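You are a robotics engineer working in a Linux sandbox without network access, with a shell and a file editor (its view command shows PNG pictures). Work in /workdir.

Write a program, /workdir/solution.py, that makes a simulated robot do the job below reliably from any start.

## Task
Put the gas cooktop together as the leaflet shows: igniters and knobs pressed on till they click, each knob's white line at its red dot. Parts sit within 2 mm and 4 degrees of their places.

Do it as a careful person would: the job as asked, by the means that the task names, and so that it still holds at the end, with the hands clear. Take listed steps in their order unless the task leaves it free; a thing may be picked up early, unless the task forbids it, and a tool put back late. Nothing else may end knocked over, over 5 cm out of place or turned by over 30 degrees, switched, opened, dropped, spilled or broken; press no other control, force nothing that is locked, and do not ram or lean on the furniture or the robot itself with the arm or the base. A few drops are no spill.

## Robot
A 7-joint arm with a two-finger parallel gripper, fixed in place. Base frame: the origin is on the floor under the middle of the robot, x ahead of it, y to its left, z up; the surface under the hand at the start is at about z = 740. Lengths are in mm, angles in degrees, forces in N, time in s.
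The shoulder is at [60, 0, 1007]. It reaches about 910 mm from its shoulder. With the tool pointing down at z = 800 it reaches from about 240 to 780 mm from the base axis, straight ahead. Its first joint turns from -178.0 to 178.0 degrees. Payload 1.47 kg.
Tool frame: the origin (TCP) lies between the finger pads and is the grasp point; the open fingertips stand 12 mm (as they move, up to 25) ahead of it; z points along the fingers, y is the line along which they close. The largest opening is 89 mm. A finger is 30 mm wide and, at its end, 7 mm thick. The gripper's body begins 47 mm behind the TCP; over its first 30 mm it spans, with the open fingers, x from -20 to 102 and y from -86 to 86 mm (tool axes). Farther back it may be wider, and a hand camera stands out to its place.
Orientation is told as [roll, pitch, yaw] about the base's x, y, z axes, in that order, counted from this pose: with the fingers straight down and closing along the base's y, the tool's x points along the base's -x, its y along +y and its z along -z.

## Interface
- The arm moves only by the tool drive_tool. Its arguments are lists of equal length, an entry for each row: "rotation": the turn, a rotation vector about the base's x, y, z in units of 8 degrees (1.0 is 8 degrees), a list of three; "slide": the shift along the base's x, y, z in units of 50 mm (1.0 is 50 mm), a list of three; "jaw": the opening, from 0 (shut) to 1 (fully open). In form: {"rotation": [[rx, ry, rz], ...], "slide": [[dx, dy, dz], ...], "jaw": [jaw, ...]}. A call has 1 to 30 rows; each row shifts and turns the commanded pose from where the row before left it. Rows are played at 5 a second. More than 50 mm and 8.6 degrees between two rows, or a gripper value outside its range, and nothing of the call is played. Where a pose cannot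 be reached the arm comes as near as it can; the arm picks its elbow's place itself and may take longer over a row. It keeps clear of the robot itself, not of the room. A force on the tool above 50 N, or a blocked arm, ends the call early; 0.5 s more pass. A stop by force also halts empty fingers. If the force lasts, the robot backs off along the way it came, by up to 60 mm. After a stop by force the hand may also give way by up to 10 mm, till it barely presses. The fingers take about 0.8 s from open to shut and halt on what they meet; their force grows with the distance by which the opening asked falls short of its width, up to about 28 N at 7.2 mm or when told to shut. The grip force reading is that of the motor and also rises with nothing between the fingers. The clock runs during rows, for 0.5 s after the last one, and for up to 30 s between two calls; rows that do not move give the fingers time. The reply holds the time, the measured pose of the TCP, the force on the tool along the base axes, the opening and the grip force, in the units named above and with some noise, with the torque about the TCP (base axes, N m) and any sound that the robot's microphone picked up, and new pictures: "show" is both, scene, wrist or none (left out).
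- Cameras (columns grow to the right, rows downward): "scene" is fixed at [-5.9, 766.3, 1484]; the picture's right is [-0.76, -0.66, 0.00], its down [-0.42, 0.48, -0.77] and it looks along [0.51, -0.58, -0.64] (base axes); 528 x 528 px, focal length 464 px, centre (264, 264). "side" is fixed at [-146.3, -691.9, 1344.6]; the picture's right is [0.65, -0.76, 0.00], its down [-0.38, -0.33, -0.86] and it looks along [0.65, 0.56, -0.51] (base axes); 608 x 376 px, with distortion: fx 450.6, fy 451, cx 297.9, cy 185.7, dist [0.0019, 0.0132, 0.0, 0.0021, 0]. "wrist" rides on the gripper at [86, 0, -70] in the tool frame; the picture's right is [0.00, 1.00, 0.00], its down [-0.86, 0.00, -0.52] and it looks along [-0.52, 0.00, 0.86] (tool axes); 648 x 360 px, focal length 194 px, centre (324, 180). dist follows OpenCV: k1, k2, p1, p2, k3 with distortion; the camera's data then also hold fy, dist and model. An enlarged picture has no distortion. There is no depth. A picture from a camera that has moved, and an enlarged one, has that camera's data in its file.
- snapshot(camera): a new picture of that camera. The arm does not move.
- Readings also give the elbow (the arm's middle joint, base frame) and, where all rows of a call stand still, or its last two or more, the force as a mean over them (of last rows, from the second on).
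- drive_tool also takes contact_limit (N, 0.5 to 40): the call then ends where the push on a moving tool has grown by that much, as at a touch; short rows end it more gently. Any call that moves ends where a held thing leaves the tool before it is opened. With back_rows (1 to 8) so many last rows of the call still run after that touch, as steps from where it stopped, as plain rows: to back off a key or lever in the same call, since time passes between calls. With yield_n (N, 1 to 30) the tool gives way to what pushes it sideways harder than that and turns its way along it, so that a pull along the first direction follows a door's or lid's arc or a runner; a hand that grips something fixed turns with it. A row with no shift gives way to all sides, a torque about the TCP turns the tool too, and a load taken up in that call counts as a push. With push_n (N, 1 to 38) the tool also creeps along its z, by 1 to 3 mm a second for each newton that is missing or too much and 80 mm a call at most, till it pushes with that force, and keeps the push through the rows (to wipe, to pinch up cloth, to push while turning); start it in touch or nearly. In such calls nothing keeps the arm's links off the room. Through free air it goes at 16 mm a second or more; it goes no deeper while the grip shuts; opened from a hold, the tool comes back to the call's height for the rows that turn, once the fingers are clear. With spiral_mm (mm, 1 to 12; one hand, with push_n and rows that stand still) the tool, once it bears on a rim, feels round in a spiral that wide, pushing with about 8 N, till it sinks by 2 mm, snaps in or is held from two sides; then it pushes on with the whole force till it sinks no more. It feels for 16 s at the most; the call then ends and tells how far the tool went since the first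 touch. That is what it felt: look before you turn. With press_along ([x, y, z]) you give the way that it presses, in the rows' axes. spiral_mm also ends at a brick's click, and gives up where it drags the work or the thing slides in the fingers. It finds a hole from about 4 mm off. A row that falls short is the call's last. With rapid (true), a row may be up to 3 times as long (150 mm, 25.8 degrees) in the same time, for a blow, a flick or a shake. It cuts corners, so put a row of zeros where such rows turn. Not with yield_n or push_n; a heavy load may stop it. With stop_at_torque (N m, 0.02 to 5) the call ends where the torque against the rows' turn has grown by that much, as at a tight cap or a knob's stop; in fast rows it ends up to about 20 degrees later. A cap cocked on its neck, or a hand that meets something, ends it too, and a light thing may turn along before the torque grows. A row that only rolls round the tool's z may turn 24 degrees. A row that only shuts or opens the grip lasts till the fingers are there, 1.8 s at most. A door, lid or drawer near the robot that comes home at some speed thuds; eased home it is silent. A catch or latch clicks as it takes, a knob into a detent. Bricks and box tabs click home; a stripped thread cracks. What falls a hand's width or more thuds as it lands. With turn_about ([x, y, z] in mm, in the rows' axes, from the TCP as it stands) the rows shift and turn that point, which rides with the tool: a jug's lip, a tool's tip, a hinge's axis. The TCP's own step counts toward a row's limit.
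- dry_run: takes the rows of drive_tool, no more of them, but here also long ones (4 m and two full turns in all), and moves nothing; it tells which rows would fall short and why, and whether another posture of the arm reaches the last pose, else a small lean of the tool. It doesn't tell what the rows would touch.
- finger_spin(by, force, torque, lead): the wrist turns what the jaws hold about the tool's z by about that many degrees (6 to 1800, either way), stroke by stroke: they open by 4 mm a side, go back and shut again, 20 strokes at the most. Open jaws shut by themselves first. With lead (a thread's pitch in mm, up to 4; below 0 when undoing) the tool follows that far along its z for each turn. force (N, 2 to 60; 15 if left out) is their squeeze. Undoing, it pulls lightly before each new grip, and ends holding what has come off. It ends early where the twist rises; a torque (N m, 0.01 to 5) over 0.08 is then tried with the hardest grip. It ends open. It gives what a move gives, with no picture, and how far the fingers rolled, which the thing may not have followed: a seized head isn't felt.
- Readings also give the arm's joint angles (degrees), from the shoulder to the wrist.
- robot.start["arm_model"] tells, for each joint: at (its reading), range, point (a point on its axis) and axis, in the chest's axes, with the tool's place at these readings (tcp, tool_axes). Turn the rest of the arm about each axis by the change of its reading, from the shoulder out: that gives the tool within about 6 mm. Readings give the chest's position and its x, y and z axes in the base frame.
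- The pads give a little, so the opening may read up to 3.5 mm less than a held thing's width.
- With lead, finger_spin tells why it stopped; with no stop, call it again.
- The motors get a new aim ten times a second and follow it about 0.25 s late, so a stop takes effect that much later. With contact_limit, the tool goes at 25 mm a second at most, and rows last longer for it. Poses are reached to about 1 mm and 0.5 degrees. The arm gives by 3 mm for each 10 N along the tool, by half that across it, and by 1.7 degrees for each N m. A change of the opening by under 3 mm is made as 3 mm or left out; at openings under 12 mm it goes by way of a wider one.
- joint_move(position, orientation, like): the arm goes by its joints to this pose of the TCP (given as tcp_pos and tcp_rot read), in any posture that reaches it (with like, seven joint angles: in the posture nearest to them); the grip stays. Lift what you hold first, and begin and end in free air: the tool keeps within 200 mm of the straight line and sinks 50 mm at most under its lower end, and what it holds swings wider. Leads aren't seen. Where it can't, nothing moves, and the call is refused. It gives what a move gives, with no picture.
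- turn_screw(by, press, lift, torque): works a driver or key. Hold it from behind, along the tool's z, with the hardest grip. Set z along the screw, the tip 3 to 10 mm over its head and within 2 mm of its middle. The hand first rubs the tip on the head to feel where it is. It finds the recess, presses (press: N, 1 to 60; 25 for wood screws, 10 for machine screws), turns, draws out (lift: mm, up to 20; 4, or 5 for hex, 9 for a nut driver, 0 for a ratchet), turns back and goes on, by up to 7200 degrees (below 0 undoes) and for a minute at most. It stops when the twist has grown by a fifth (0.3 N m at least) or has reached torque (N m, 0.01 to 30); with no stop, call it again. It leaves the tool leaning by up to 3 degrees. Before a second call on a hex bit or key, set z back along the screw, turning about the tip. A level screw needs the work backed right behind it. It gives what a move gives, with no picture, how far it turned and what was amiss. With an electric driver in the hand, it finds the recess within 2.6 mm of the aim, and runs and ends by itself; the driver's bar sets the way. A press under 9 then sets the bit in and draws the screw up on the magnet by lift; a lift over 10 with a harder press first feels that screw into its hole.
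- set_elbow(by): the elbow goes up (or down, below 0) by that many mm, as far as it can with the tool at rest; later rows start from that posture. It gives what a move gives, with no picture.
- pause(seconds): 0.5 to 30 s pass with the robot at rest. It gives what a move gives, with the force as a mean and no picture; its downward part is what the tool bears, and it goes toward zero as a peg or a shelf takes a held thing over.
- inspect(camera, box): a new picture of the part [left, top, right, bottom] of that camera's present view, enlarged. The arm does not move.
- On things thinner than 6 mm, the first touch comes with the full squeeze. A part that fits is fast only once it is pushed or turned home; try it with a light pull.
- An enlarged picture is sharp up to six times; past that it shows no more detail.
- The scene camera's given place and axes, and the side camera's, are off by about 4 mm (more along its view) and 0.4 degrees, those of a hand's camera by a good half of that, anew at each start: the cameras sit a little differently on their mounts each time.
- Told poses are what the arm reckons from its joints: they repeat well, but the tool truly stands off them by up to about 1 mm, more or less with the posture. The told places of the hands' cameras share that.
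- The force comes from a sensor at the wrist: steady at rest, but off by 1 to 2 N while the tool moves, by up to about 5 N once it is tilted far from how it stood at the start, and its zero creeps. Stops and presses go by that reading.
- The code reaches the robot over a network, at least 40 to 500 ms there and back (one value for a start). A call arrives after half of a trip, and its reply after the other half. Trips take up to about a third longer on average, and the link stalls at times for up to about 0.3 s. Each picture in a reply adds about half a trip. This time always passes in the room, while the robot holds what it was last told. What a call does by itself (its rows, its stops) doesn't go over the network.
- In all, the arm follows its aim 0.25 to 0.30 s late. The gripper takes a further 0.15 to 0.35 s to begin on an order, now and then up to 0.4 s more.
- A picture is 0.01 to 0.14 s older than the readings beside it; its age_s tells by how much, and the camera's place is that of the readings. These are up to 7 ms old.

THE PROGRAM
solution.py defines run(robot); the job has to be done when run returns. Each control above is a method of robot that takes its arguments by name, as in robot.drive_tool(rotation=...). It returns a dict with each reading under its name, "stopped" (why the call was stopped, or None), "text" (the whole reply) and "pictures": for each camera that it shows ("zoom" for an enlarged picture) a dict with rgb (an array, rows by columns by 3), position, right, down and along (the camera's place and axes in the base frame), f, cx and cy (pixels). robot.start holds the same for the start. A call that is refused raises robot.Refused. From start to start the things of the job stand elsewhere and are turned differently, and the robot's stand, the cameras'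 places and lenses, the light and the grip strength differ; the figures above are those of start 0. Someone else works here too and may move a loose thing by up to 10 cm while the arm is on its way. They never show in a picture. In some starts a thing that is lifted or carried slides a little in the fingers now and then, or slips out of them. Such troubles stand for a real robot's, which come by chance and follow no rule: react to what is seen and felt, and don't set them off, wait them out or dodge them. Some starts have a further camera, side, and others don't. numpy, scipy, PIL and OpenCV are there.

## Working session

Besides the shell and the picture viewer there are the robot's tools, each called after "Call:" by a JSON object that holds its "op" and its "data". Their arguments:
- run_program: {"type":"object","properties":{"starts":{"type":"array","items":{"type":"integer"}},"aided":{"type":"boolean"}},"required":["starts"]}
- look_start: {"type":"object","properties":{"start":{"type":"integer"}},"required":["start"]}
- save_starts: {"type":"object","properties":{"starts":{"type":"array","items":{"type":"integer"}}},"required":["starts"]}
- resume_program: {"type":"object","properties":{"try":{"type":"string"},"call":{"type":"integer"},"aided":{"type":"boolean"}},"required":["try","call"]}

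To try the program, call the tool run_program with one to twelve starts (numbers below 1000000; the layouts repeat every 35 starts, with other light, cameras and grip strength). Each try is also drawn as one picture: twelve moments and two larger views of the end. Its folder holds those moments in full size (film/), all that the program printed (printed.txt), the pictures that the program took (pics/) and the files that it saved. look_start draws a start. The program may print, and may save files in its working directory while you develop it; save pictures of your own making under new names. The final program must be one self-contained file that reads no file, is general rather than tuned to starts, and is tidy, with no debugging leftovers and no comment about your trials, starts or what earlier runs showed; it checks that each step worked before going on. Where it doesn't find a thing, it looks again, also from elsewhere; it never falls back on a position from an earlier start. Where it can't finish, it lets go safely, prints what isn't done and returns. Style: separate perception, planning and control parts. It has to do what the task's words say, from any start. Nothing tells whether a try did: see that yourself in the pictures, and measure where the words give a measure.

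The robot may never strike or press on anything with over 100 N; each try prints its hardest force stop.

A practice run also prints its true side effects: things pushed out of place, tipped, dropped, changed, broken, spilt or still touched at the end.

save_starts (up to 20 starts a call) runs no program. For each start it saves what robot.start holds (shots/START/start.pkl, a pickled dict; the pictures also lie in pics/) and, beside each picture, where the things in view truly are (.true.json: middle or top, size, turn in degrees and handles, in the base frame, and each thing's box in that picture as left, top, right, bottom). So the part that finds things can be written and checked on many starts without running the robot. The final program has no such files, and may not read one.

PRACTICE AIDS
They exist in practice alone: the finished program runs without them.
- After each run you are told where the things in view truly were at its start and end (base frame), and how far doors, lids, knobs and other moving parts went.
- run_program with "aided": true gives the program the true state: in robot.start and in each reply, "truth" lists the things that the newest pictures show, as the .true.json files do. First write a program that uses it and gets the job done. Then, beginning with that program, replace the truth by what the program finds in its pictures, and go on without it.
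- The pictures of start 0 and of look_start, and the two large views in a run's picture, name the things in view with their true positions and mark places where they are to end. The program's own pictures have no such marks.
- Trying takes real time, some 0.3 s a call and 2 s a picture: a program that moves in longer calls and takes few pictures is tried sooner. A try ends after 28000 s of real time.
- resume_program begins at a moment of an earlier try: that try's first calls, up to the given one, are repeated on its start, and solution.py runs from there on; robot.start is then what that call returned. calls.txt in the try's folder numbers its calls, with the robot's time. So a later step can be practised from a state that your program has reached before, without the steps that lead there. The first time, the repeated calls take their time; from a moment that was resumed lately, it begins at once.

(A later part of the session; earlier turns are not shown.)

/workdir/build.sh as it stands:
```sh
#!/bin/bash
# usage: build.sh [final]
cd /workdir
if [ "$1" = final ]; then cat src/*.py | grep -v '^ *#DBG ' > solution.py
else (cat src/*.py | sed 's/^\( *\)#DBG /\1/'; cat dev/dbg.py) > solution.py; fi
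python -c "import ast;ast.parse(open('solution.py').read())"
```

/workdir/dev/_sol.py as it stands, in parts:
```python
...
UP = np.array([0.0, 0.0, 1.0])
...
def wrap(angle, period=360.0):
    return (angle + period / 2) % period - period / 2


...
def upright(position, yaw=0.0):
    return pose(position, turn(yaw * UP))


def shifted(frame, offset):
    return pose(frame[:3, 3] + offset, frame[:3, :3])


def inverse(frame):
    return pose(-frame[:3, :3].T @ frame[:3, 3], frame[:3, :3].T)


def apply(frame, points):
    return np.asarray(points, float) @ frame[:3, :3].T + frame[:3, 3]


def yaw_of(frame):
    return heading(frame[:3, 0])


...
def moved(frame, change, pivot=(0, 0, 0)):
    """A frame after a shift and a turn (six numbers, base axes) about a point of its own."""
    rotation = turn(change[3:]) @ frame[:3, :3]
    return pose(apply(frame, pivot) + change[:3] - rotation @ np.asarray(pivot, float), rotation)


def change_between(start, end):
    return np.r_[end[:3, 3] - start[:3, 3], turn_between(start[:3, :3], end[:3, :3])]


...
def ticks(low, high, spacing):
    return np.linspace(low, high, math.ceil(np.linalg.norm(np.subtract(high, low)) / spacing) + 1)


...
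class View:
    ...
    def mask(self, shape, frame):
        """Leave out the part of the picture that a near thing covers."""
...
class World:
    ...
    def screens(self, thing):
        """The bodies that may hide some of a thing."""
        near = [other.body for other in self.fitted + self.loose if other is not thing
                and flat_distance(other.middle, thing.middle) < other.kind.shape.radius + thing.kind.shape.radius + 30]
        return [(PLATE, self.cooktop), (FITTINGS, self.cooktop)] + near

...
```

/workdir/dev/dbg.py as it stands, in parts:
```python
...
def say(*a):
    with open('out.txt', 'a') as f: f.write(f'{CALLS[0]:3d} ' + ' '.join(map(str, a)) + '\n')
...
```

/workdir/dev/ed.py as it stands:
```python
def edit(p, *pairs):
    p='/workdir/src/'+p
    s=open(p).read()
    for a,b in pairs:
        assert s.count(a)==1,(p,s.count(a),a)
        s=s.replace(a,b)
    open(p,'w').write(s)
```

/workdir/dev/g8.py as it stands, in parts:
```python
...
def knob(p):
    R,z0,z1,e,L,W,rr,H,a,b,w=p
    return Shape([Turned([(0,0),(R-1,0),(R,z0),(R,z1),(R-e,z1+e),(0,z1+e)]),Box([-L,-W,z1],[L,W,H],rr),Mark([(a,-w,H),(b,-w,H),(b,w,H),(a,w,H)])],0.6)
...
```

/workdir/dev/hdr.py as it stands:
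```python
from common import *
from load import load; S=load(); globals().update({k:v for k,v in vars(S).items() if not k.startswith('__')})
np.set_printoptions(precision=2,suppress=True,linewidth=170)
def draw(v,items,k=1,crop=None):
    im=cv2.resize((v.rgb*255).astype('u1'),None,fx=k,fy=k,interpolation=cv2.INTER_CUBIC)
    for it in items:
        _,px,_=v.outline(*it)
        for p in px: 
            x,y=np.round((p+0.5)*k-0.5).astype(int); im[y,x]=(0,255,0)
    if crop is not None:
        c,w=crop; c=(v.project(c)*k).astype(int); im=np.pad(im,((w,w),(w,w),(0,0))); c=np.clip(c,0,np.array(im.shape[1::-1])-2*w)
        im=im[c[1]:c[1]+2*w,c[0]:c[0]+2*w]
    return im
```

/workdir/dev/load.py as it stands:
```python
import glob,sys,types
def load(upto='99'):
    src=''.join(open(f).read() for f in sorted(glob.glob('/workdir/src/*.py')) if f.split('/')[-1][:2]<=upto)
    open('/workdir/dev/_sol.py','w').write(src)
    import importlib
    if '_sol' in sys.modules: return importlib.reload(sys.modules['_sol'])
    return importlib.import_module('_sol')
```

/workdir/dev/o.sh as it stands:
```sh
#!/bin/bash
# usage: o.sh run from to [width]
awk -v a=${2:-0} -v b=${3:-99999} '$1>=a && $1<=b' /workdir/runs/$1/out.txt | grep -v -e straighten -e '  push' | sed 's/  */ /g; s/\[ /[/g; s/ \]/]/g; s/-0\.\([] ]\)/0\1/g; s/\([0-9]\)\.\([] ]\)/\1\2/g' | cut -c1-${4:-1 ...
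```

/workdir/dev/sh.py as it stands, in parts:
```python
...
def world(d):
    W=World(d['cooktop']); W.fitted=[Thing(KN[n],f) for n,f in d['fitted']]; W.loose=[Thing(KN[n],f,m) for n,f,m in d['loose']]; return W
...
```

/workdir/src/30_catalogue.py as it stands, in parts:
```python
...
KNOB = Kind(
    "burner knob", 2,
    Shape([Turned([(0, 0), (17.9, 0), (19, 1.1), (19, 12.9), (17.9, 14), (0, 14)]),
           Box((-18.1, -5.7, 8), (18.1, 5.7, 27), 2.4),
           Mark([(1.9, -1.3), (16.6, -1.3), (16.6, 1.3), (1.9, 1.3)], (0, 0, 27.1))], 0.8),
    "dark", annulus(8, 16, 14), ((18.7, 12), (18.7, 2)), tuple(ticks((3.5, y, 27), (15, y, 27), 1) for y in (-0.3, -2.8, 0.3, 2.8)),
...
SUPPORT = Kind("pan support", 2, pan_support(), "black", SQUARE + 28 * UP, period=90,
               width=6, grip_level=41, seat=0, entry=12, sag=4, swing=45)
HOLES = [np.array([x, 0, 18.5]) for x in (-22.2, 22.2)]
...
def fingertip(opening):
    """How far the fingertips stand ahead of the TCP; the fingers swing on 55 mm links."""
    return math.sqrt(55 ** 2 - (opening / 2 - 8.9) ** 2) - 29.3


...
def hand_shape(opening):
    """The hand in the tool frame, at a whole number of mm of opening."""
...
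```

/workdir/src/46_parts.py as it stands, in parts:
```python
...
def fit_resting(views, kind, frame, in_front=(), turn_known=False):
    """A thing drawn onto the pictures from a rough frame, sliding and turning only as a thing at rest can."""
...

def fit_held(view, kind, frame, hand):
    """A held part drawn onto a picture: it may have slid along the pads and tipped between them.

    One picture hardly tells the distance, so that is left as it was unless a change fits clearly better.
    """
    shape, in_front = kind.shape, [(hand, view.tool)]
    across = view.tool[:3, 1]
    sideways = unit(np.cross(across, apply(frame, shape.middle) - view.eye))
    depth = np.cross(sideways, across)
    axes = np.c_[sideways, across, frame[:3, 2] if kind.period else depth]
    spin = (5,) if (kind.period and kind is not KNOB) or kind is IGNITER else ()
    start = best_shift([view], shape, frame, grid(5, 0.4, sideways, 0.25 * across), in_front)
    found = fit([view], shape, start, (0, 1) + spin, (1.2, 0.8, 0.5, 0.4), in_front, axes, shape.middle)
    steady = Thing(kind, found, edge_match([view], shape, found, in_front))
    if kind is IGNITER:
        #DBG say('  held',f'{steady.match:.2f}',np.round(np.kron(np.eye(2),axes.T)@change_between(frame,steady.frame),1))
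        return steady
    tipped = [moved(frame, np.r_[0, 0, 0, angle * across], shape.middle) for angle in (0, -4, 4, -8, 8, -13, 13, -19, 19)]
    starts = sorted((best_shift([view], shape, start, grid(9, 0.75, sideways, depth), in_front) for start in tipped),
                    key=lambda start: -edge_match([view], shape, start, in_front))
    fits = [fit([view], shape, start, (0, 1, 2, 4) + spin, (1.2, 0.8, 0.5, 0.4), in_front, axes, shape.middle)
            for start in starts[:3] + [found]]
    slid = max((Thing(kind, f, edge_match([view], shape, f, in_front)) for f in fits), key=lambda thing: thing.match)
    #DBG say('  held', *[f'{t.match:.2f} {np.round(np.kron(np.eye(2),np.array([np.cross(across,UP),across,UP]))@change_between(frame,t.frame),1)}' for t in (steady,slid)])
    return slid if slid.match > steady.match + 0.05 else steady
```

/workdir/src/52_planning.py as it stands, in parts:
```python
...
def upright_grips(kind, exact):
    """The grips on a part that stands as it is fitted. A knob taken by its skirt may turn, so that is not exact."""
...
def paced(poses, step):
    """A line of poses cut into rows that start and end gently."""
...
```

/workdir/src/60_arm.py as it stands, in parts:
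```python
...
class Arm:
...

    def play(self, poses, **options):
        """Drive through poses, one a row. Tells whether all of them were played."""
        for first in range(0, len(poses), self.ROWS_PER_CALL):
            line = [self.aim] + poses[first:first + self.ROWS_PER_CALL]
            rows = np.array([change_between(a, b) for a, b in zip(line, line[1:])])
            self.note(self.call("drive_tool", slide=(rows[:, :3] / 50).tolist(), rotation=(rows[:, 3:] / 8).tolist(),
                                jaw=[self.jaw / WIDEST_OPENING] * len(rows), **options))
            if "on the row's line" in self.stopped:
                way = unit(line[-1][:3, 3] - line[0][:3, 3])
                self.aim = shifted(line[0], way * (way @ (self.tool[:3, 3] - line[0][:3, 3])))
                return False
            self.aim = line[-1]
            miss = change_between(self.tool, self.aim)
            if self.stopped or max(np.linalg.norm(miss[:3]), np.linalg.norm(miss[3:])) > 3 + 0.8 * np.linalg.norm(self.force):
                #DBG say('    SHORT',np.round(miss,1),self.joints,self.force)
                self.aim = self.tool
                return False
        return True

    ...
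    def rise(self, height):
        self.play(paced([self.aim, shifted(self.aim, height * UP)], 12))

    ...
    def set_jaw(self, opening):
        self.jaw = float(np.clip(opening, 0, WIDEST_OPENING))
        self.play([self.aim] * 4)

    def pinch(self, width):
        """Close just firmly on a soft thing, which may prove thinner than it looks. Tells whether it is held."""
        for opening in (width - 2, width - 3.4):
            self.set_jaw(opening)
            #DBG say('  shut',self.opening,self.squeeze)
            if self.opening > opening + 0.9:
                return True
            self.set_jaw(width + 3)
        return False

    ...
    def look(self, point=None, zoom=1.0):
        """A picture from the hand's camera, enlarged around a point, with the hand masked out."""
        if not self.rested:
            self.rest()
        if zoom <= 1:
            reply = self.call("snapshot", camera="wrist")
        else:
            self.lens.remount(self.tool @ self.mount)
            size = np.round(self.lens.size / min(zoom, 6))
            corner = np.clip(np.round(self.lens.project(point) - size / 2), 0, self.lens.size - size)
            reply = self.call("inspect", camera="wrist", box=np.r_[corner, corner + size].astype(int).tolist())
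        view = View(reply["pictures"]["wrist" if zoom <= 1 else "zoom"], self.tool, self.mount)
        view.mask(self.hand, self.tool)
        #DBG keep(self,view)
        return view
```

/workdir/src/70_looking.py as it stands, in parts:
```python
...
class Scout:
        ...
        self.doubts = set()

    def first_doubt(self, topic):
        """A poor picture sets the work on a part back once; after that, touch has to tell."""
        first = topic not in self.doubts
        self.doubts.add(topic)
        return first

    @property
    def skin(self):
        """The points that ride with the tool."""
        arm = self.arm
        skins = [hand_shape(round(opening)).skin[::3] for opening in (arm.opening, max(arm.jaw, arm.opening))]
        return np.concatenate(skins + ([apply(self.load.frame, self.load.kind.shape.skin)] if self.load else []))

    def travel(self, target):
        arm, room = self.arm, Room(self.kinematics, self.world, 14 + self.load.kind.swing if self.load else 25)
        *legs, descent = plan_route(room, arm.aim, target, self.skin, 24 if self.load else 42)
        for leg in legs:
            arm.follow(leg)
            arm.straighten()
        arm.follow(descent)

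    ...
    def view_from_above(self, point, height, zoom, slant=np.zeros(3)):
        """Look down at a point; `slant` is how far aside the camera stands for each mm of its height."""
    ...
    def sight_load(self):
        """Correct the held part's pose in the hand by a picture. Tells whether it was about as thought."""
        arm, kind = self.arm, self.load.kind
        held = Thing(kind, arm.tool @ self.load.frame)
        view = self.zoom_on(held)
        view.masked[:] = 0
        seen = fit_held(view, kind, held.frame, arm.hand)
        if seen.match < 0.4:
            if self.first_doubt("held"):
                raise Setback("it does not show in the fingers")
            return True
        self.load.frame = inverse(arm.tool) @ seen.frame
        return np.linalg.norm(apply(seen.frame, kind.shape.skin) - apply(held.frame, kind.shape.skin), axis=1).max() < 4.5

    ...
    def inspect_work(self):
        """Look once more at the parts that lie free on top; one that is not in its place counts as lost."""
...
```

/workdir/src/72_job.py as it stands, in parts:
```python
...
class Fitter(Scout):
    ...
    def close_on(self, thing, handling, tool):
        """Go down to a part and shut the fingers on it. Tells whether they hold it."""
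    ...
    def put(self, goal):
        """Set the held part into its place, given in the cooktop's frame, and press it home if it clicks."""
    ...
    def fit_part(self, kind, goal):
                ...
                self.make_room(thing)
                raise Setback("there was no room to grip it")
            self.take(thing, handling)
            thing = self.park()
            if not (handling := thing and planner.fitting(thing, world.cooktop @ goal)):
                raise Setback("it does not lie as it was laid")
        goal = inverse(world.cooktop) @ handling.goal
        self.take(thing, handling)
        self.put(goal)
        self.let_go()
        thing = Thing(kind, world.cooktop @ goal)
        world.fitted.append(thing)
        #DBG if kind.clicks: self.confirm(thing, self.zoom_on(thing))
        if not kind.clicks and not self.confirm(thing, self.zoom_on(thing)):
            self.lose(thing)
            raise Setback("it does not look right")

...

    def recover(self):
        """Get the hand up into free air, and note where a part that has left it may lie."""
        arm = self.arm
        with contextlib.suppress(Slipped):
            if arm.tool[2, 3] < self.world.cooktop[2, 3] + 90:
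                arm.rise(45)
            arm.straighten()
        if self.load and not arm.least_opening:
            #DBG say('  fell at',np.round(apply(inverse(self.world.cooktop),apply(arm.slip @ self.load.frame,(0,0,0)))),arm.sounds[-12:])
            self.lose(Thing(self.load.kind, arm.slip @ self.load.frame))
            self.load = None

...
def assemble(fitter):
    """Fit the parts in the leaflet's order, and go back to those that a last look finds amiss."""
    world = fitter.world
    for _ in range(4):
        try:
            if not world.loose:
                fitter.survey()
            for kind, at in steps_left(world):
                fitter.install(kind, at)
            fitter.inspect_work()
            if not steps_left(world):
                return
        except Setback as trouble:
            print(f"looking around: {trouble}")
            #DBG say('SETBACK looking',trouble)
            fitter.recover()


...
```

```bash
cd /workdir; dev/o.sh 023_start16 325 365 220; echo ------; dev/o.sh 023_start18 330 370 220; echo -----; dev/o.sh 023_start15 300 330 220
```

```text
326 again 0.86 [-0.1 0.3 0]
329 down False [-0.1 -0.3 1.3]
330 shut 25.2 2.8
334 held 0.86 [0 0 0 0 0 0] 0.85 [0.4 0.1 -0.5 0 -0.3 0]
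335 cooktop 0.81 1008 [0.9 0.2 -0.8 0]
337 STOP stopped in row 27: the held thing left the tool; the commanded pose is now the measured one
337 SETBACK knob seal it slipped out of the fingers
338 fell at [60 -195 -3] 
344 cooktop 0.91 1386 [0.2 -0.3 0.5 -0.1]
344 stray [([60.0, -195.0, 5.0], 2, 0.94, True), ([60.0, -195.0, 5.0], 2, 0.94, True), ([60.0, -195.0, 5.0], 2, 0.94, True)]
344 lead knob seal [61 -195 0] 250 (array([60.1, -194.7, 4.5]), 0, 0.94)
346 REFUSED [-9.6 -55.1 -19.9 172.7 0.9 51.9 -64.1] [-27.27 -52.29 0 171.87 21.59 55.14 -79.9] [300.7 -58.25 897.06]
348 take knob seal [-229 -63 -35] m 0.92 cost 0.5 open 38 w 26 at [0 0 28] lean 0 roll 4 -2
351 again 0.81 [0 -0.5 0]
354 down False [-0.4 -0.4 1.1]
355 shut 25.5 2.9
359 held 0.87 [0.2 -0.2 0.2 0 0 0] 0.88 [1.2 -0.1 -0.9 0 -0.4 0]
360 cooktop 0.87 948 [-0.1 0.1 -0.6 0.1]
362 put False [0.5 -0.4 -1.3]
------
332 check 0.8 [1.1 0.4 0]
335 take knob seal [-232 -110 -35] m 0.89 cost 0.3 open 38 w 26 at [0 0 28] lean 0 roll 3 0
339 again 0.8 [-0.1 -0.2 0]
342 down False [-0.2 0.2 0.3]
343 STOP stopped in row 4: the held thing left the tool; the commanded pose is now the measured one
343 SHORT [0.3 -0.3 -0.4 0.1 0.2 0] [22 -1.8 -0.1 159.7 -0.5 22.1 -2.6] [-0.7 -0.1 -0.1]
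343 shut 32.8 0.9
344 SETBACK knob seal it slipped out of the fingers
345 fell at [59 -195 35] 
351 cooktop 0.91 1428 [0.4 0.3 0.2 0]
351 stray [([41.0, -187.0, 5.0], 1, 0.97, True), ([41.0, -187.0, 5.0], 1, 0.97, True), ([57.0, -194.0, 40.0], 1, 0.0, False)]
351 lead knob seal [59 -195 0] 250 (array([40.7, -187.1, 4.5]), 0, 0.97)
351 take knob seal [41 -187 4] m 0.97 cost 0.0 open 38 w 26 at [0 0 28] lean 0 roll 0 0
354 again 0.91 [0.2 -0.1 0]
357 down False [0.8 -0.2 0.6]
358 shut 24.4 0.1
360 shut 24.0 3.1
364 held 0.88 [0 0 0 0 0 0] 0.89 [1 0.1 -1 0 -0.6 0]
365 cooktop 0.81 940 [0 0 -0.5 0]
368 put True [0.3 -0.1 0]
-----
300 again 0.87 [-0.3 -0.2 0]
303 down False [0.6 0.7 -0.1]
304 shut 23.5 0.0
306 shut 22.3 0.2
309 SETBACK knob seal the fingers did not get hold of it
319 cooktop 0.91 675 [0 0.3 -0.6 0.1]
319 stray [([-163.0, -21.0, -36.0], 1, 0.91, True), ([-163.0, -21.0, -36.0], 1, 0.91, True), ([-201.0, -62.0, -34.0], 0, 0.0, True)]
319 lead knob seal [-202 -63 -39] 250 (array([-163.1, -20.9, -34.4]), 0, 0.91)
319 take knob seal [-163 -21 -34] m 0.91 cost 0.8 open 38 w 26 at [-4 0 28] lean 0 roll 13 4
325 down False [-0.6 0.2 0.5]
326 shut 25.5 5.5
330 held 0.87 [0.1 -0.1 0.1 0 0 0] 0.87 [0.9 -0.1 -0.7 0 -0.6 0]
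```

```bash
cd /workdir; sed -n '325,350p' runs/023_start18/calls.txt | cut -c1-260; ls runs/023_start18; cat runs/023_start18/printed.txt | cut -c1-300
```

```text
325 584.0 s drive_tool
326 584.9 s drive_tool
327 587.8 s drive_tool
328 589.0 s drive_tool
329 591.0 s drive_tool
330 593.1 s drive_tool
331 594.2 s pause
332 594.4 s inspect
333 597.2 s drive_tool
334 598.4 s pause
335 598.5 s inspect
336 602.0 s drive_tool
337 603.5 s joint_move
338 604.6 s pause
339 604.7 s inspect
340 606.4 s drive_tool
341 609.9 s drive_tool
342 612.0 s drive_tool
343 614.2 s drive_tool
344 619.1 s drive_tool
345 621.1 s drive_tool
346 623.0 s drive_tool
347 624.1 s pause
348 624.3 s inspect
349 626.1 s drive_tool
350 627.3 s pause
calls.txt
film
film.png
out.txt
pics
printed.txt
shots.pkl
solution.py
large burner crown: the fingers did not get hold of it
knob seal: it slipped out of the fingers
The cooktop is put together.
```

```bash
cd /workdir; grep -h -B2 -A2 "left the tool" runs/0{19,20,23}_*/out.txt | grep -v straighten | cut -c1-170 | grep -A2 "left the tool" | grep -v '^--' | head -120
```

```text
166     STOP stopped in row 7: the held thing left the tool; the commanded pose is now the measured one
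166 SETBACK small burner base it slipped out of the fingers
167   fell at [ -64. -355.    1.] 
505     STOP stopped in row 14: the held thing left the tool; the commanded pose is now the measured one
505 SETBACK pan support it slipped out of the fingers
505   fell at [ 27. 345.  42.] 
257     STOP stopped in row 12: the held thing left the tool; the commanded pose is now the measured one
257 SETBACK large burner cap it slipped out of the fingers
258   fell at [-118.  288.   15.] 
526     STOP stopped in row 10: the held thing left the tool; the commanded pose is now the measured one
526 SETBACK pan support it slipped out of the fingers
527   fell at [112. 367.  15.] 
346     STOP stopped in row 1: the held thing left the tool; the commanded pose is now the measured one
346 SETBACK knob seal it slipped out of the fingers
347   fell at [ -62. -194.   11.] 
351     STOP stopped in row 16: the held thing left the tool; the commanded pose is now the measured one
351 SETBACK knob seal it slipped out of the fingers
352   fell at [ -59. -195.    9.] 
156     STOP stopped in row 7: the held thing left the tool; the commanded pose is now the measured one
156 SETBACK large burner base it slipped out of the fingers
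157   fell at [-149.  353.    1.] snap
223     STOP stopped in row 15: the held thing left the tool; the commanded pose is now the measured one
223 SETBACK large burner crown it slipped out of the fingers
224   fell at [-48. 285.  16.] 
317     STOP stopped in row 7: the held thing left the tool; the commanded pose is now the measured one
317 SETBACK small burner cap it slipped out of the fingers
318   fell at [-216. -383.   -9.] 
239     STOP stopped in row 8: the held thing left the tool; the commanded pose is now the measured one
239 SETBACK small burner crown it slipped out of the fingers
240   fell at [-144. -313.    9.] 
337     STOP stopped in row 27: the held thing left the tool; the commanded pose is now the measured one
337 SETBACK knob seal it slipped out of the fingers
338   fell at [  60. -195.   -3.] 
343     STOP stopped in row 4: the held thing left the tool; the commanded pose is now the measured one
343     SHORT [ 0.3 -0.3 -0.4  0.1  0.2 -0. ] [ 22.   -1.8  -0.1 159.7  -0.5  22.1  -2.6] [-0.7 -0.1 -0.1]
343   shut 32.8 0.9
188     STOP stopped in row 8: the held thing left the tool; the commanded pose is now the measured one
188 SETBACK small burner base it slipped out of the fingers
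189   fell at [-103. -332.   14.] 
```

```bash
cd /workdir; dev/o.sh 023_start16 505 569 200; cd dev; export OMP_NUM_THREADS=1 OPENBLAS_NUM_THREADS=1; python sh.py 023_start16 | tr '|' '\n' | tail -22 | tr '\n' '|'
```

```text
507 check 0.72 [0.8 -1 -0.3]
513 take pan support [184 -381 -14] m 0.86 cost 0.4 open 18 w 6 at [-49 0 65] lean 10 roll 40 -1
516 again 0.81 [0.2 -0.1 0]
519 down False [-0.4 1.4 0.1]
520 shut 5.9 26.9
526 held 0.35 [3.2 -0.2 0.5 0 0 -0.4] 0.40 [1.2 -0.5 1.6 0 -0.2 0.4]
526 SETBACK pan support it does not show in the fingers
527 held 0.35 [3.2 0 0.5 0 0 -0.3] 0.39 [17.8 0.2 -3.8 -0.1 -19.6 -0.4]
534 parked 0.51 [-3.5 1.5 -37.9]
540 cooktop 0.92 318 [2.6 -1.1 0.8 0.1]
540 stray [([-23.0, -398.0, -16.0], 0, 0.86, True), ([-23.0, -398.0, -16.0], 0, 0.86, True), ([-17.0, -401.0, 10.0], 1, 0.37, False)]
540 lead pan support [-16 -403 -41] 320 (array([-23.2, -397.8, -14.7]), 0, 0.83)
540 take pan support [-23 -398 -15] m 0.83 cost 0.0 open 18 w 6 at [-46 0 66] lean 0 roll 6 0
543 again 0.8 [-0.6 -0.4 0]
546 down False [0.5 0.8 1.9]
547 shut 5.9 27.5
551 held 0.73 [-0.5 -0.3 -0.2 0 0 -0.2] 0.81 [0.2 0.3 -1.6 0 0.4 -0.3]
555 held 0.82 [0.3 -0.1 0.1 0 0 0.1] 0.82 [-0.1 -0.1 0.6 0 0 0]
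556 cooktop 0.82 842 [-1.8 0.5 -1.1 -0.1]
558 put True [0.6 -0.2 -2.6]
562 check 0.75 [1.6 -0.6 0]
565 cooktop 0.71 752 [-0.8 0.3 0 0]
565 check 0.8 [1.2 -0.8 0]
565 check 0.75 [0.5 -0.8 -0.2]
568 cooktop 0.69 772 [1.3 0.2 -0.2 0]
568 check 0.87 [0.5 -0.2 0]
568 check 0.72 [1 -1.2 -0.2]
569 END cpu 72
 463 sight_cooktop<poise | 478 zoom_on<fit_part | 482 view_from_above<revisit | 485 zoom_on<approach | 496 zoom_on<sight_load | 500 zoom_on<sight_load | 501 sight_cooktop<poise | 507 zoom_on<fit_part | 513 view_from_above<revisit | 516 zoom_on<approach | 526 zoom_on<sight_load | 527 zoom_on<sight_load | 534 zoom_on<park | 537 view_from_above<search | 540 view_from_above<search | 543 zoom_on<approach | 551 zoom_on<sight_load | 555 zoom_on<sight_load | 556 sight_cooktop<poise | 562 zoom_on<fit_part | 565 view_from_above<inspect_work | 568 view_from_above<inspect_work|
```

```bash
cd /workdir/dev; export OMP_NUM_THREADS=1 OPENBLAS_NUM_THREADS=1; python sh.py 023_start16 526r 526 527r 534r
```

```text
(no output)
```

View /tmp/a.png

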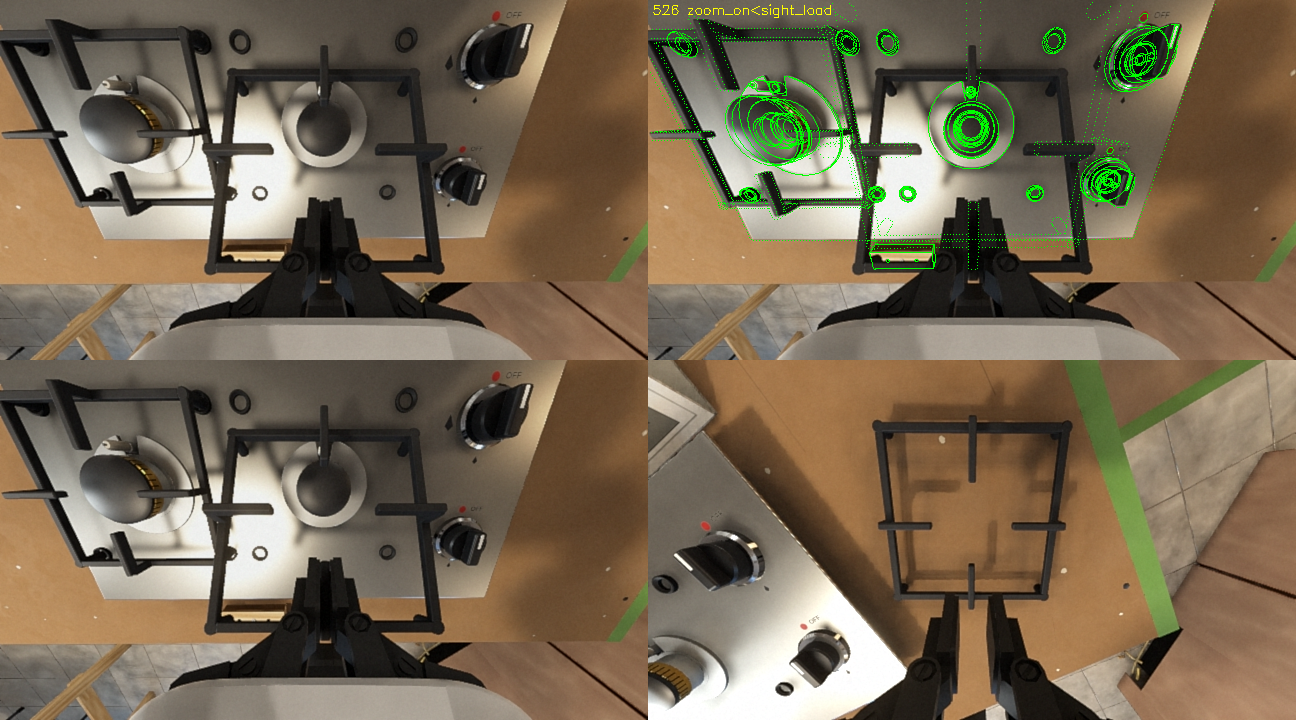

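```bash
cd /workdir/dev; cat ed.py; cat hdr.py; grep -h "check" ../runs/023_start{1,2,11}/out.txt | awk 'NR<=60' | sed 's/  */ /g' | tr '\n' '|' | cut -c1-2500; echo; grep -h " shut 2[0-9]\." ../runs/0{19,20,23}*/out.txt | awk '{printf "%s/%s ", $3,$4}'
```

```text
def edit(p, *pairs):
    p='/workdir/src/'+p
    s=open(p).read()
    for a,b in pairs:
        assert s.count(a)==1,(p,s.count(a),a)
        s=s.replace(a,b)
    open(p,'w').write(s)
from common import *
from load import load; S=load(); globals().update({k:v for k,v in vars(S).items() if not k.startswith('__')})
np.set_printoptions(precision=2,suppress=True,linewidth=170)
def draw(v,items,k=1,crop=None):
    im=cv2.resize((v.rgb*255).astype('u1'),None,fx=k,fy=k,interpolation=cv2.INTER_CUBIC)
    for it in items:
        _,px,_=v.outline(*it)
        for p in px: 
            x,y=np.round((p+0.5)*k-0.5).astype(int); im[y,x]=(0,255,0)
    if crop is not None:
        c,w=crop; c=(v.project(c)*k).astype(int); im=np.pad(im,((w,w),(w,w),(0,0))); c=np.clip(c,0,np.array(im.shape[1::-1])-2*w)
        im=im[c[1]:c[1]+2*w,c[0]:c[0]+2*w]
    return im
101 check 0.7 [0.3 0.5 0. ]|145 check 0.83 [0.3 0.1 0. ]|171 check 0.81 [ 0.5 -0.2 0. ]|195 check 0.85 [ 0.9 -0.4 -0.2]|220 check 0.81 [ 0.6 -0.7 0. ]|245 check 0.82 [ 1. -1.2 0. ]|268 check 0.83 [ 0.8 -0.6 0. ]|291 check 0.74 [ 0.2 -0.7 0. ]|312 check 0.89 [-0.6 -0.4 0. ]|379 check 0.88 [-1.2 0.3 0. ]|400 check 0.9 [ 0.9 -0.9 0. ]|422 check 0.87 [ 0.4 -0.1 0. ]|452 check 0.9 [-0.2 -0. -0.1]|483 check 0.89 [0.1 0. 0.3]|511 check 0.78 [ 0.2 -0.7 0. ]|542 check 0.74 [ 0.6 -0.3 -0.1]|546 check 0.76 [ 0.2 -1.3 0. ]|546 check 0.61 [ 0.8 -1.5 -0. ]|549 check 0.87 [ 0.3 -0.3 0. ]|549 check 0.78 [ 0.3 0.1 -0.1]| 99 check 0.82 [ 0.1 -0.2 0. ]|154 check 0.79 [0. 0. 0.]|177 check 0.84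 [ 0.2 0.3 -0.3]|200 check 0.78 [ 1.1 0.5 -0.6]|222 check 0.84 [0.2 1.5 0. ]|248 check 0.86 [1. 0.3 0. ]|274 check 0.79 [ 0.3 -0.1 0. ]|298 check 0.79 [0.2 0. 0. ]|324 check 0.9 [ 0. -0.2 0. ]|349 check 0.91 [ 0.2 -0.1 0. ]|374 check 0.88 [-0. -0.3 0. ]|395 check 0.9 [ 0.7 -0.4 0. ]|428 check 0.9 [-0.2 0.2 -0.3]|461 check 0.9 [ 0.1 0.2 -0.2]|488 check 0.74 [ 1.3 -0.3 -0. ]|517 check 0.8 [ 0.8 -1. -0.1]|521 check 0.8 [ 0.6 -0.5 0. ]|521 check 0.76 [ 1.1 -0.7 -0.4]|524 check 0.9 [ 0.3 -0.2 0. ]|524 check 0.77 [ 0.9 -1. 0.1]| 98 check 0.82 [-0. -0.3 0. ]|144 check 0.82 [0.1 0.1 0. ]|183 check 0.83 [ 1. 0.9 -0.5]|210 check 0.84 [ 0.3 -0.3 0.1]|250 check 0.83 [1.2 0.8 0. ]|276 check 0.84 [ 0.1 -0. 0. ]|302 check 0.85 [0.4 0. 0. ]|343 check 0.82 [ 0.2 -0.4 0. ]|377 check 0.9 [-0.7 0.8 0. ]|400 check 0.91 [ 0. -0.3 0. ]|422 check 0.9 [ 0.3 -0.4 0. ]|444 check 0.89 [ 0.1 -0.2 0. ]|478 check 0.91 [ 0.2 -0.5 -0.5]|510 check 0.91 [-0. -0.5 -0.3]|539 check 0.71 [ 1.7 -0.8 -0.1]|566 check 0.8 [ 0.1 -1. 0. ]|571 check 0.89 [0.4 0.1 0. ]|571 check 0.77 [ 1.2 -0.4 -0.1]|574 check 0.92 [-0.5 0. 0. ]|574 check 0.76 [-0. -0.8 -0. ]|

25.2/2.8 25.5/4.1 25.6/5.1 25.6/4.6 24.9/0.8 24.9/1.2 24.4/1.0 25.6/4.2 24.8/2.3 24.0/1.3 25.6/4.7 24.0/1.2 25.2/5.5 24.1/0.1 25.5/6.1 25.5/3.2 25.6/3.3 25.2/3.9 28.9/27.9 24.3/1.5 24.3/4.4 25.5/3.1 28.8/27.9 25.6/4.2 24.0/0.7 23.6/5.4 25.5/4.0 25.2/3.0 25.3/3.3 25.6/4.2 24.8/1.2 24.4/6.6 25.6/6.2 28.8/27.5 25.6/4.6 24.3/0.1 22.4/0.1 25.3/3.2 25.6/4.7 28.1/27.7 24.4/1.8 24.4/4.7 25.2/2.7 28.7/28.2 23.5/0.0 22.3/0.2 25.5/5.5 25.2/3.6 25.2/2.8 25.5/2.9 28.4/28.5 25.6/4.8 25.6/4.8 24.4/0.1 24.0/3.1 24.8/0.6 24.4/4.2 28.8/27.4 25.6/4.2 24.0/0.1 23.6/6.0 28.0/27.4 25.5/3.9 25.2/2.1 
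```

```bash
cd /workdir/dev; cat > /tmp/e.py <<'EOF'
import sys; sys.path.insert(0,'/workdir/dev')
from ed import edit
edit('60_arm.py',
("""        for opening in (width - 2, width - 3.4):
            self.set_jaw(opening)
            #DBG say('  shut',self.opening,self.squeeze)
            if self.opening > opening + 0.9:
                return True
""","""        for opening in (width - 3.2, width - 4.6):
            self.set_jaw(opening)
            #DBG say('  shut',self.opening,self.squeeze)
            if self.holds and self.opening < width + 2:
                return True
"""),
("""    def play(self, poses, **options):""","""    @property
    def holds(self):
        \"\"\"Whether the fingers bear on something.\"\"\"
        return self.squeeze > 4 and self.opening > max(self.jaw + 0.7, 4)

    def play(self, poses, **options):"""))
edit('46_parts.py',
("""    tipped = [moved(frame, np.r_[0, 0, 0, angle * across], shape.middle) for angle in (0, -4, 4, -8, 8, -13, 13, -19, 19)]
""","""    pads = apply(inverse(frame) @ view.tool, (fingertip(opening) - 5) * UP)
    angles = ticks(-49.5, 49.5, 4.5) if kind.swing else ticks(-18, 18, 4.5)
    tipped = [moved(frame, np.r_[0, 0, 0, angle * across], pads) for angle in angles]
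"""),
("def fit_held(view, kind, frame, hand):","def fit_held(view, kind, frame, opening):"),
("[(hand, view.tool)]","[(hand_shape(round(opening)), view.tool)]"))
edit('70_looking.py',("fit_held(view, kind, held.frame, arm.hand)","fit_held(view, kind, held.frame, arm.opening)"))
edit('60_arm.py',("""    @property
    def hand(self):
        return hand_shape(round(self.opening))

""",""),("view.mask(self.hand, self.tool)","view.mask(hand_shape(round(self.opening)), self.tool)"))
edit('30_catalogue.py',("swing=45","swing=60"))
edit('72_job.py',
("""        if self.load and not arm.least_opening:
            #DBG""","""        if self.load and arm.holds:
            #DBG say('  still held',arm.opening,arm.squeeze)
            arm.least_opening = arm.least_opening or max(arm.opening - 4, 1)
        elif self.load and not arm.least_opening:
            #DBG"""),
("""    def recover(self):""","""    def true_up(self, knob):
        \"\"\"See that a fitted knob's line points at its dot, and turn it there by its bar if it does not.\"\"\"
        arm, yaw = self.arm, yaw_of(self.world.cooktop)
        for _ in range(3):
            view = self.view_from_above(knob.middle, 200, 3)
            seen = fit_resting([view], KNOB, knob.frame, self.world.screens(knob), turn_known=True)
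            askew = wrap(yaw_of(seen.frame) - yaw)
            #DBG say('  knob',round(seen.match,2),round(askew,1),np.round(change_between(knob.frame,seen.frame)[:2],1))
            if seen.match < 0.6:
                return
            knob.frame = seen.frame
            frames = [knob.frame @ upright((0, 0, 0), angle) for angle in ticks(0, -askew, 8)]
            handling = abs(askew) > 2.2 and self.planner.handling(knob, upright_grips(KNOB, exact=True), frames[-1:])
            if not handling:
                return
            self.travel(shifted(handling.tool, 55 * handling.back))
            if self.close_on(knob, handling, handling.tool):
                arm.play(paced([frame @ handling.grip.tool for frame in frames], 5))
            arm.set_jaw(handling.opening)
            arm.rise(55)

    def recover(self):"""),
("""            fitter.inspect_work()
""","""            for knob in [thing for thing in world.fitted if thing.kind is KNOB]:
                fitter.true_up(knob)
            fitter.inspect_work()
"""),
("""        self.put(goal)
""","""        #DBG if kind is KNOB and SKEW: goal = goal @ upright((0,0,0), SKEW.pop())
        self.put(goal)
"""))
EOF
python /tmp/e.py; sed -i 's/^ONLY = .*/ONLY = [SEAL, KNOB]\nSKEW = [6, -25]/' dbg.py; cd ..; ./build.sh; grep -n "arm.hand\|self.hand\b" src/*.py
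```

```text
(no output)
```

Call:
{"op": "run_program", "data": {"starts": [1,16,18]}}

```text
start 1: the program ran to its end; ended at 392 s after 195 calls; force stops 0; side effects: none; picture: runs/024_start1/film.png
truly, at the start (base frame, mm): large burner base middle [586.0, -36.0, 749.0], turned 130.0 degrees; large burner crown middle [780.0, -28.0, 749.0], turned -81.0 degrees; large burner cap middle [687.0, 33.0, 747.0], turned 116.0 degrees; pan support middle [839.0, -224.0, 766.0], turned 86.0 degrees; knob seal middle [208.0, -314.0, 744.0], turned 114.0 degrees; knob collar middle [32.0, -670.0, 745.0], turned -132.0 degrees; small burner base middle [130.0, -606.0, 749.0], turned -155.0 degrees; small burner crown middle [-65.0, -541.0, 749.0], turned 163.0 degrees; small burner cap middle [64.0, -503.0, 747.0], turned 72.0 degrees; pan support middle [293.0, -787.0, 766.0], turned 78.0 degrees; knob seal middle [104.0, -447.0, 744.0], turned 69.0 degrees; knob collar middle [154.0, -362.0, 745.0], turned 69.0 degrees; igniter middle [359.0, -202.0, 744.0], turned -146.0 degrees; burner knob middle [470.0, -77.0, 753.0], turned -48.0 degrees; igniter middle [237.0, -280.0, 744.0], turned -90.0 degrees; burner knob middle [410.0, -105.0, 753.0], turned 158.0 degrees
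truly, at the end (base frame, mm): large burner base middle [586.0, -36.0, 749.0], turned 130.0 degrees; large burner crown middle [780.0, -28.0, 749.0], turned -81.0 degrees; large burner cap middle [687.0, 33.0, 747.0], turned 116.0 degrees; pan support middle [839.0, -224.0, 766.0], turned 86.0 degrees; knob seal middle [338.0, -554.0, 783.0], turned 145.0 degrees; knob collar middle [32.0, -670.0, 745.0], turned -132.0 degrees; small burner base middle [130.0, -606.0, 749.0], turned -155.0 degrees; small burner crown middle [-65.0, -541.0, 749.0], turned 163.0 degrees; small burner cap middle [64.0, -503.0, 747.0], turned 72.0 degrees; pan support middle [293.0, -787.0, 766.0], turned 78.0 degrees; knob seal middle [252.0, -469.0, 783.0], turned 87.0 degrees; knob collar middle [154.0, -362.0, 745.0], turned 69.0 degrees; igniter middle [359.0, -202.0, 744.0], turned -146.0 degrees; burner knob middle [252.0, -469.0, 802.0], turned -135.0 degrees; igniter middle [237.0, -280.0, 744.0], turned -90.0 degrees; burner knob middle [337.0, -554.0, 802.0], turned -135.0 degrees
The cooktop is put together.

start 16: the program ran to its end; ended at 351 s after 201 calls; force stops 0; side effects: none; picture: runs/024_start16/film.png
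truly, at the start (base frame, mm): large burner base middle [496.0, 386.0, 749.0], turned -103.0 degrees; large burner crown middle [461.0, 503.0, 749.0], turned -93.0 degrees; large burner cap middle [368.0, 493.0, 747.0], turned 122.0 degrees; pan support middle [720.0, 445.0, 766.0], turned 15.0 degrees; knob seal middle [342.0, -20.0, 744.0], turned 150.0 degrees; knob collar middle [363.0, -104.0, 745.0], turned -84.0 degrees; small burner base middle [528.0, -347.0, 749.0], turned 26.0 degrees; small burner crown middle [419.0, -280.0, 749.0], turned -37.0 degrees; small burner cap middle [364.0, -364.0, 747.0], turned -153.0 degrees; pan support middle [751.0, -341.0, 766.0], turned -79.0 degrees; knob seal middle [344.0, -273.0, 744.0], turned -75.0 degrees; knob collar middle [363.0, -185.0, 745.0], turned -101.0 degrees; igniter middle [322.0, 155.0, 744.0], turned -151.0 degrees; burner knob middle [372.0, 358.0, 753.0], turned -159.0 degrees; igniter middle [388.0, -5.0, 744.0], turned 139.0 degrees; burner knob middle [367.0, 219.0, 753.0], turned -123.0 degrees
truly, at the end (base frame, mm): large burner base middle [496.0, 386.0, 749.0], turned -103.0 degrees; large burner crown middle [461.0, 503.0, 749.0], turned -93.0 degrees; large burner cap middle [368.0, 493.0, 747.0], turned 122.0 degrees; pan support middle [720.0, 445.0, 766.0], turned 15.0 degrees; knob seal middle [510.0, -153.0, 783.0], turned 125.0 degrees; knob collar middle [363.0, -104.0, 745.0], turned -84.0 degrees; small burner base middle [528.0, -347.0, 749.0], turned 26.0 degrees; small burner crown middle [419.0, -280.0, 749.0], turned -37.0 degrees; small burner cap middle [364.0, -364.0, 747.0], turned -153.0 degrees; pan support middle [751.0, -341.0, 766.0], turned -79.0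 degrees; knob seal middle [630.0, -153.0, 783.0], turned -50.0 degrees; knob collar middle [363.0, -185.0, 745.0], turned -101.0 degrees; igniter middle [322.0, 155.0, 744.0], turned -151.0 degrees; burner knob middle [630.0, -153.0, 802.0], turned -91.0 degrees; igniter middle [388.0, -5.0, 744.0], turned 139.0 degrees; burner knob middle [510.0, -153.0, 802.0], turned -90.0 degrees
The cooktop is put together.

start 18: the program ran to its end; ended at 372 s after 204 calls; force stops 0; side effects: none; picture: runs/024_start18/film.png
truly, at the start (base frame, mm): large burner base middle [128.0, 536.0, 749.0], turned -57.0 degrees; large burner crown middle [39.0, 654.0, 749.0], turned -27.0 degrees; large burner cap middle [-29.0, 553.0, 747.0], turned 45.0 degrees; pan support middle [285.0, 751.0, 766.0], turned -39.0 degrees; knob seal middle [272.0, 187.0, 744.0], turned -5.0 degrees; knob collar middle [429.0, 89.0, 745.0], turned -9.0 degrees; small burner base middle [644.0, 63.0, 749.0], turned 18.0 degrees; small burner crown middle [734.0, -38.0, 749.0], turned 150.0 degrees; small burner cap middle [503.0, 9.0, 747.0], turned -59.0 degrees; pan support middle [820.0, 175.0, 766.0], turned -19.0 degrees; knob seal middle [358.0, 120.0, 744.0], turned 167.0 degrees; knob collar middle [684.0, -96.0, 745.0], turned -131.0 degrees; igniter middle [163.0, 285.0, 744.0], turned 15.0 degrees; burner knob middle [82.0, 425.0, 753.0], turned 113.0 degrees; igniter middle [234.0, 236.0, 744.0], turned 156.0 degrees; burner knob middle [208.0, 336.0, 753.0], turned -63.0 degrees
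truly, at the end (base frame, mm): large burner base middle [128.0, 536.0, 749.0], turned -57.0 degrees; large burner crown middle [39.0, 654.0, 749.0], turned -27.0 degrees; large burner cap middle [-29.0, 553.0, 747.0], turned 45.0 degrees; pan support middle [285.0, 751.0, 766.0], turned -39.0 degrees; knob seal middle [539.0, 182.0, 783.0], turned -20.0 degrees; knob collar middle [429.0, 89.0, 745.0], turned -9.0 degrees; small burner base middle [644.0, 63.0, 749.0], turned 18.0 degrees; small burner crown middle [734.0, -38.0, 749.0], turned 150.0 degrees; small burner cap middle [503.0, 9.0, 747.0], turned -59.0 degrees; pan support middle [820.0, 175.0, 766.0], turned -19.0 degrees; knob seal middle [624.0, 267.0, 783.0], turned 163.0 degrees; knob collar middle [684.0, -96.0, 745.0], turned -131.0 degrees; igniter middle [163.0, 285.0, 744.0], turned 15.0 degrees; burner knob middle [624.0, 267.0, 802.0], turned -45.0 degrees; igniter middle [234.0, 236.0, 744.0], turned 156.0 degrees; burner knob middle [540.0, 182.0, 802.0], turned -45.0 degrees
The cooktop is put together.
```

```bash
cd /workdir; for s in 1 16 18; do echo == $s; dev/o.sh 024_start$s 60 300 100 | grep -e shut -e put -e rub -e "knob 0" -e SETB -e STOP -e still -e SHORT | tr '\n' '|'; echo; done
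```

```text
== 1
 67 shut 25.3 6.6| 74 put True [0.3 -0.5 0.4]| 88 shut 25.6 7.5| 95 put True [-0.3 0.4 -0.2]|112 shut 12.2 28.4|120 put True [-0.2 -0.1 1.8]|140 shut 12.2 27.9|150 put True [0.3 -0.1 1.6]|163 knob 0.9 -23.7 [-0.4 -1.1]|168 shut 12.2 28.0|174 knob 0.91 -0.7 [-0.1 0.2]|177 knob 0.88 5.5 [0.1 0.1]|182 shut 12.2 27.7|188 knob 0.91 -0.3 [0 -0.4]|
== 16
 61 shut 25.2 6.2| 70 put True [-0.2 -0.2 -2]| 88 shut 25.2 8.1| 95 put True [-0.1 0.1 0.3]|112 shut 11.8 28.0|121 put True [0.4 0.2 9.3]|122 rub 1.8 [-0.1 0.4] -1.9 [1.9 -2.4 -0.7]|124 put True [0.5 0.3 1.6]|148 shut 11.8 28.0|156 put True [0 0.3 1.1]|169 knob 0.9 -25.2 [-0.3 0]|174 shut 11.8 27.7|180 knob 0.93 -1.8 [0.1 0.2]|183 knob 0.94 5.2 [-0.4 -0.3]|188 shut 11.8 27.7|194 knob 0.89 1.2 [-0.1 -0.4]|
== 18
 66 shut 24.8 5.6| 73 put False [0 0.3 -1]| 92 shut 24.0 6.6|100 put True [-0.1 0.3 18.2]|101 rub 1.8 [0.4 0.7] -2.0 [2 -1.9 -0.5]|103 put False [0.5 0.9 -2.2]|119 shut 12.0 28.0|130 put True [0 0 1.4]|151 shut 12.0 27.9|159 put True [0.4 0.2 1.2]|172 knob 0.89 -25.5 [-0.2 -0.3]|177 shut 12.0 27.8|183 knob 0.91 -1.4 [0.1 0.3]|186 knob 0.94 7.0 [-0.1 -0.3]|191 shut 12.0 27.6|197 knob 0.91 -0.5 [0 0.4]|
```

```bash
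cd /workdir; sed -i 's/^ONLY = .*/ONLY = []/; s/^SKEW = .*/SKEW = []/' dev/dbg.py; ./build.sh; cat dev/ev.py; cat dev/chk.py | head -40
```

```text
"""usage: ev.py RUNPREFIX : short digest of the notable events of each try"""
import glob,sys,re
for p in sorted(glob.glob(f'/workdir/runs/{sys.argv[1]}*')):
    L=open(p+'/out.txt').read().splitlines(); ev=[]; k=''
    for l in L:
        t=re.sub(r'\s+',' ',l).strip(); n,_,b=t.partition(' ')
        if b.startswith('take'):
            k=b.split('[')[0][5:].strip(); c=float(re.search(r'cost ([\d.]+)',b)[1])
            if c>9: ev.append(f'{n} cost {c} {k}')
        if b.startswith(('SETBACK','SHORT','REFUSED','refind','troubled','END')) or (b.startswith('SURVEY') and int(n)>60) or (b.startswith('STOP') and 'left the tool' not in b): ev.append(t[:70])
        if b.startswith('lead') and b.endswith('None'): ev.append(f'{n} lead-none')
        if b.startswith('rub 3.6'): ev.append(f'{n} rub3.6 {k}')
        if b.startswith('pressed'):
            f=float(re.findall(r'-?[\d.]+',b)[3])
            if f>36 or 'snap' not in b: ev.append(t)
        m=re.match(r'(again|check|parked) ([\d.]+)',b)
        if m and float(m[2])<0.66: ev.append(f'{t} {k}')
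        if b.startswith('check'):
            v=[float(x) for x in re.findall(r'-?[\d.]+',b)[1:]]
            if max(map(abs,v[:2]))>1.9 or abs(v[2])>1.4: ev.append(f'{t} {k}')
        if b.startswith('held'):
            v=[float(x) for x in re.findall(r'-?[\d.]+',b)]
            best=max(v[0],v[7]) if len(v)>7 else v[0]
            if best<0.68 or (len(v)>7 and v[7]>v[0]+.05 and max(map(abs,v[8:]))>3.5): ev.append(f'{n} held {v[0]} {v[7:]} {k}')
    print(p.split('/')[-1],'|'.join(ev))
import sys,re,math
# usage: paste the "truly, at the end" line on stdin
```

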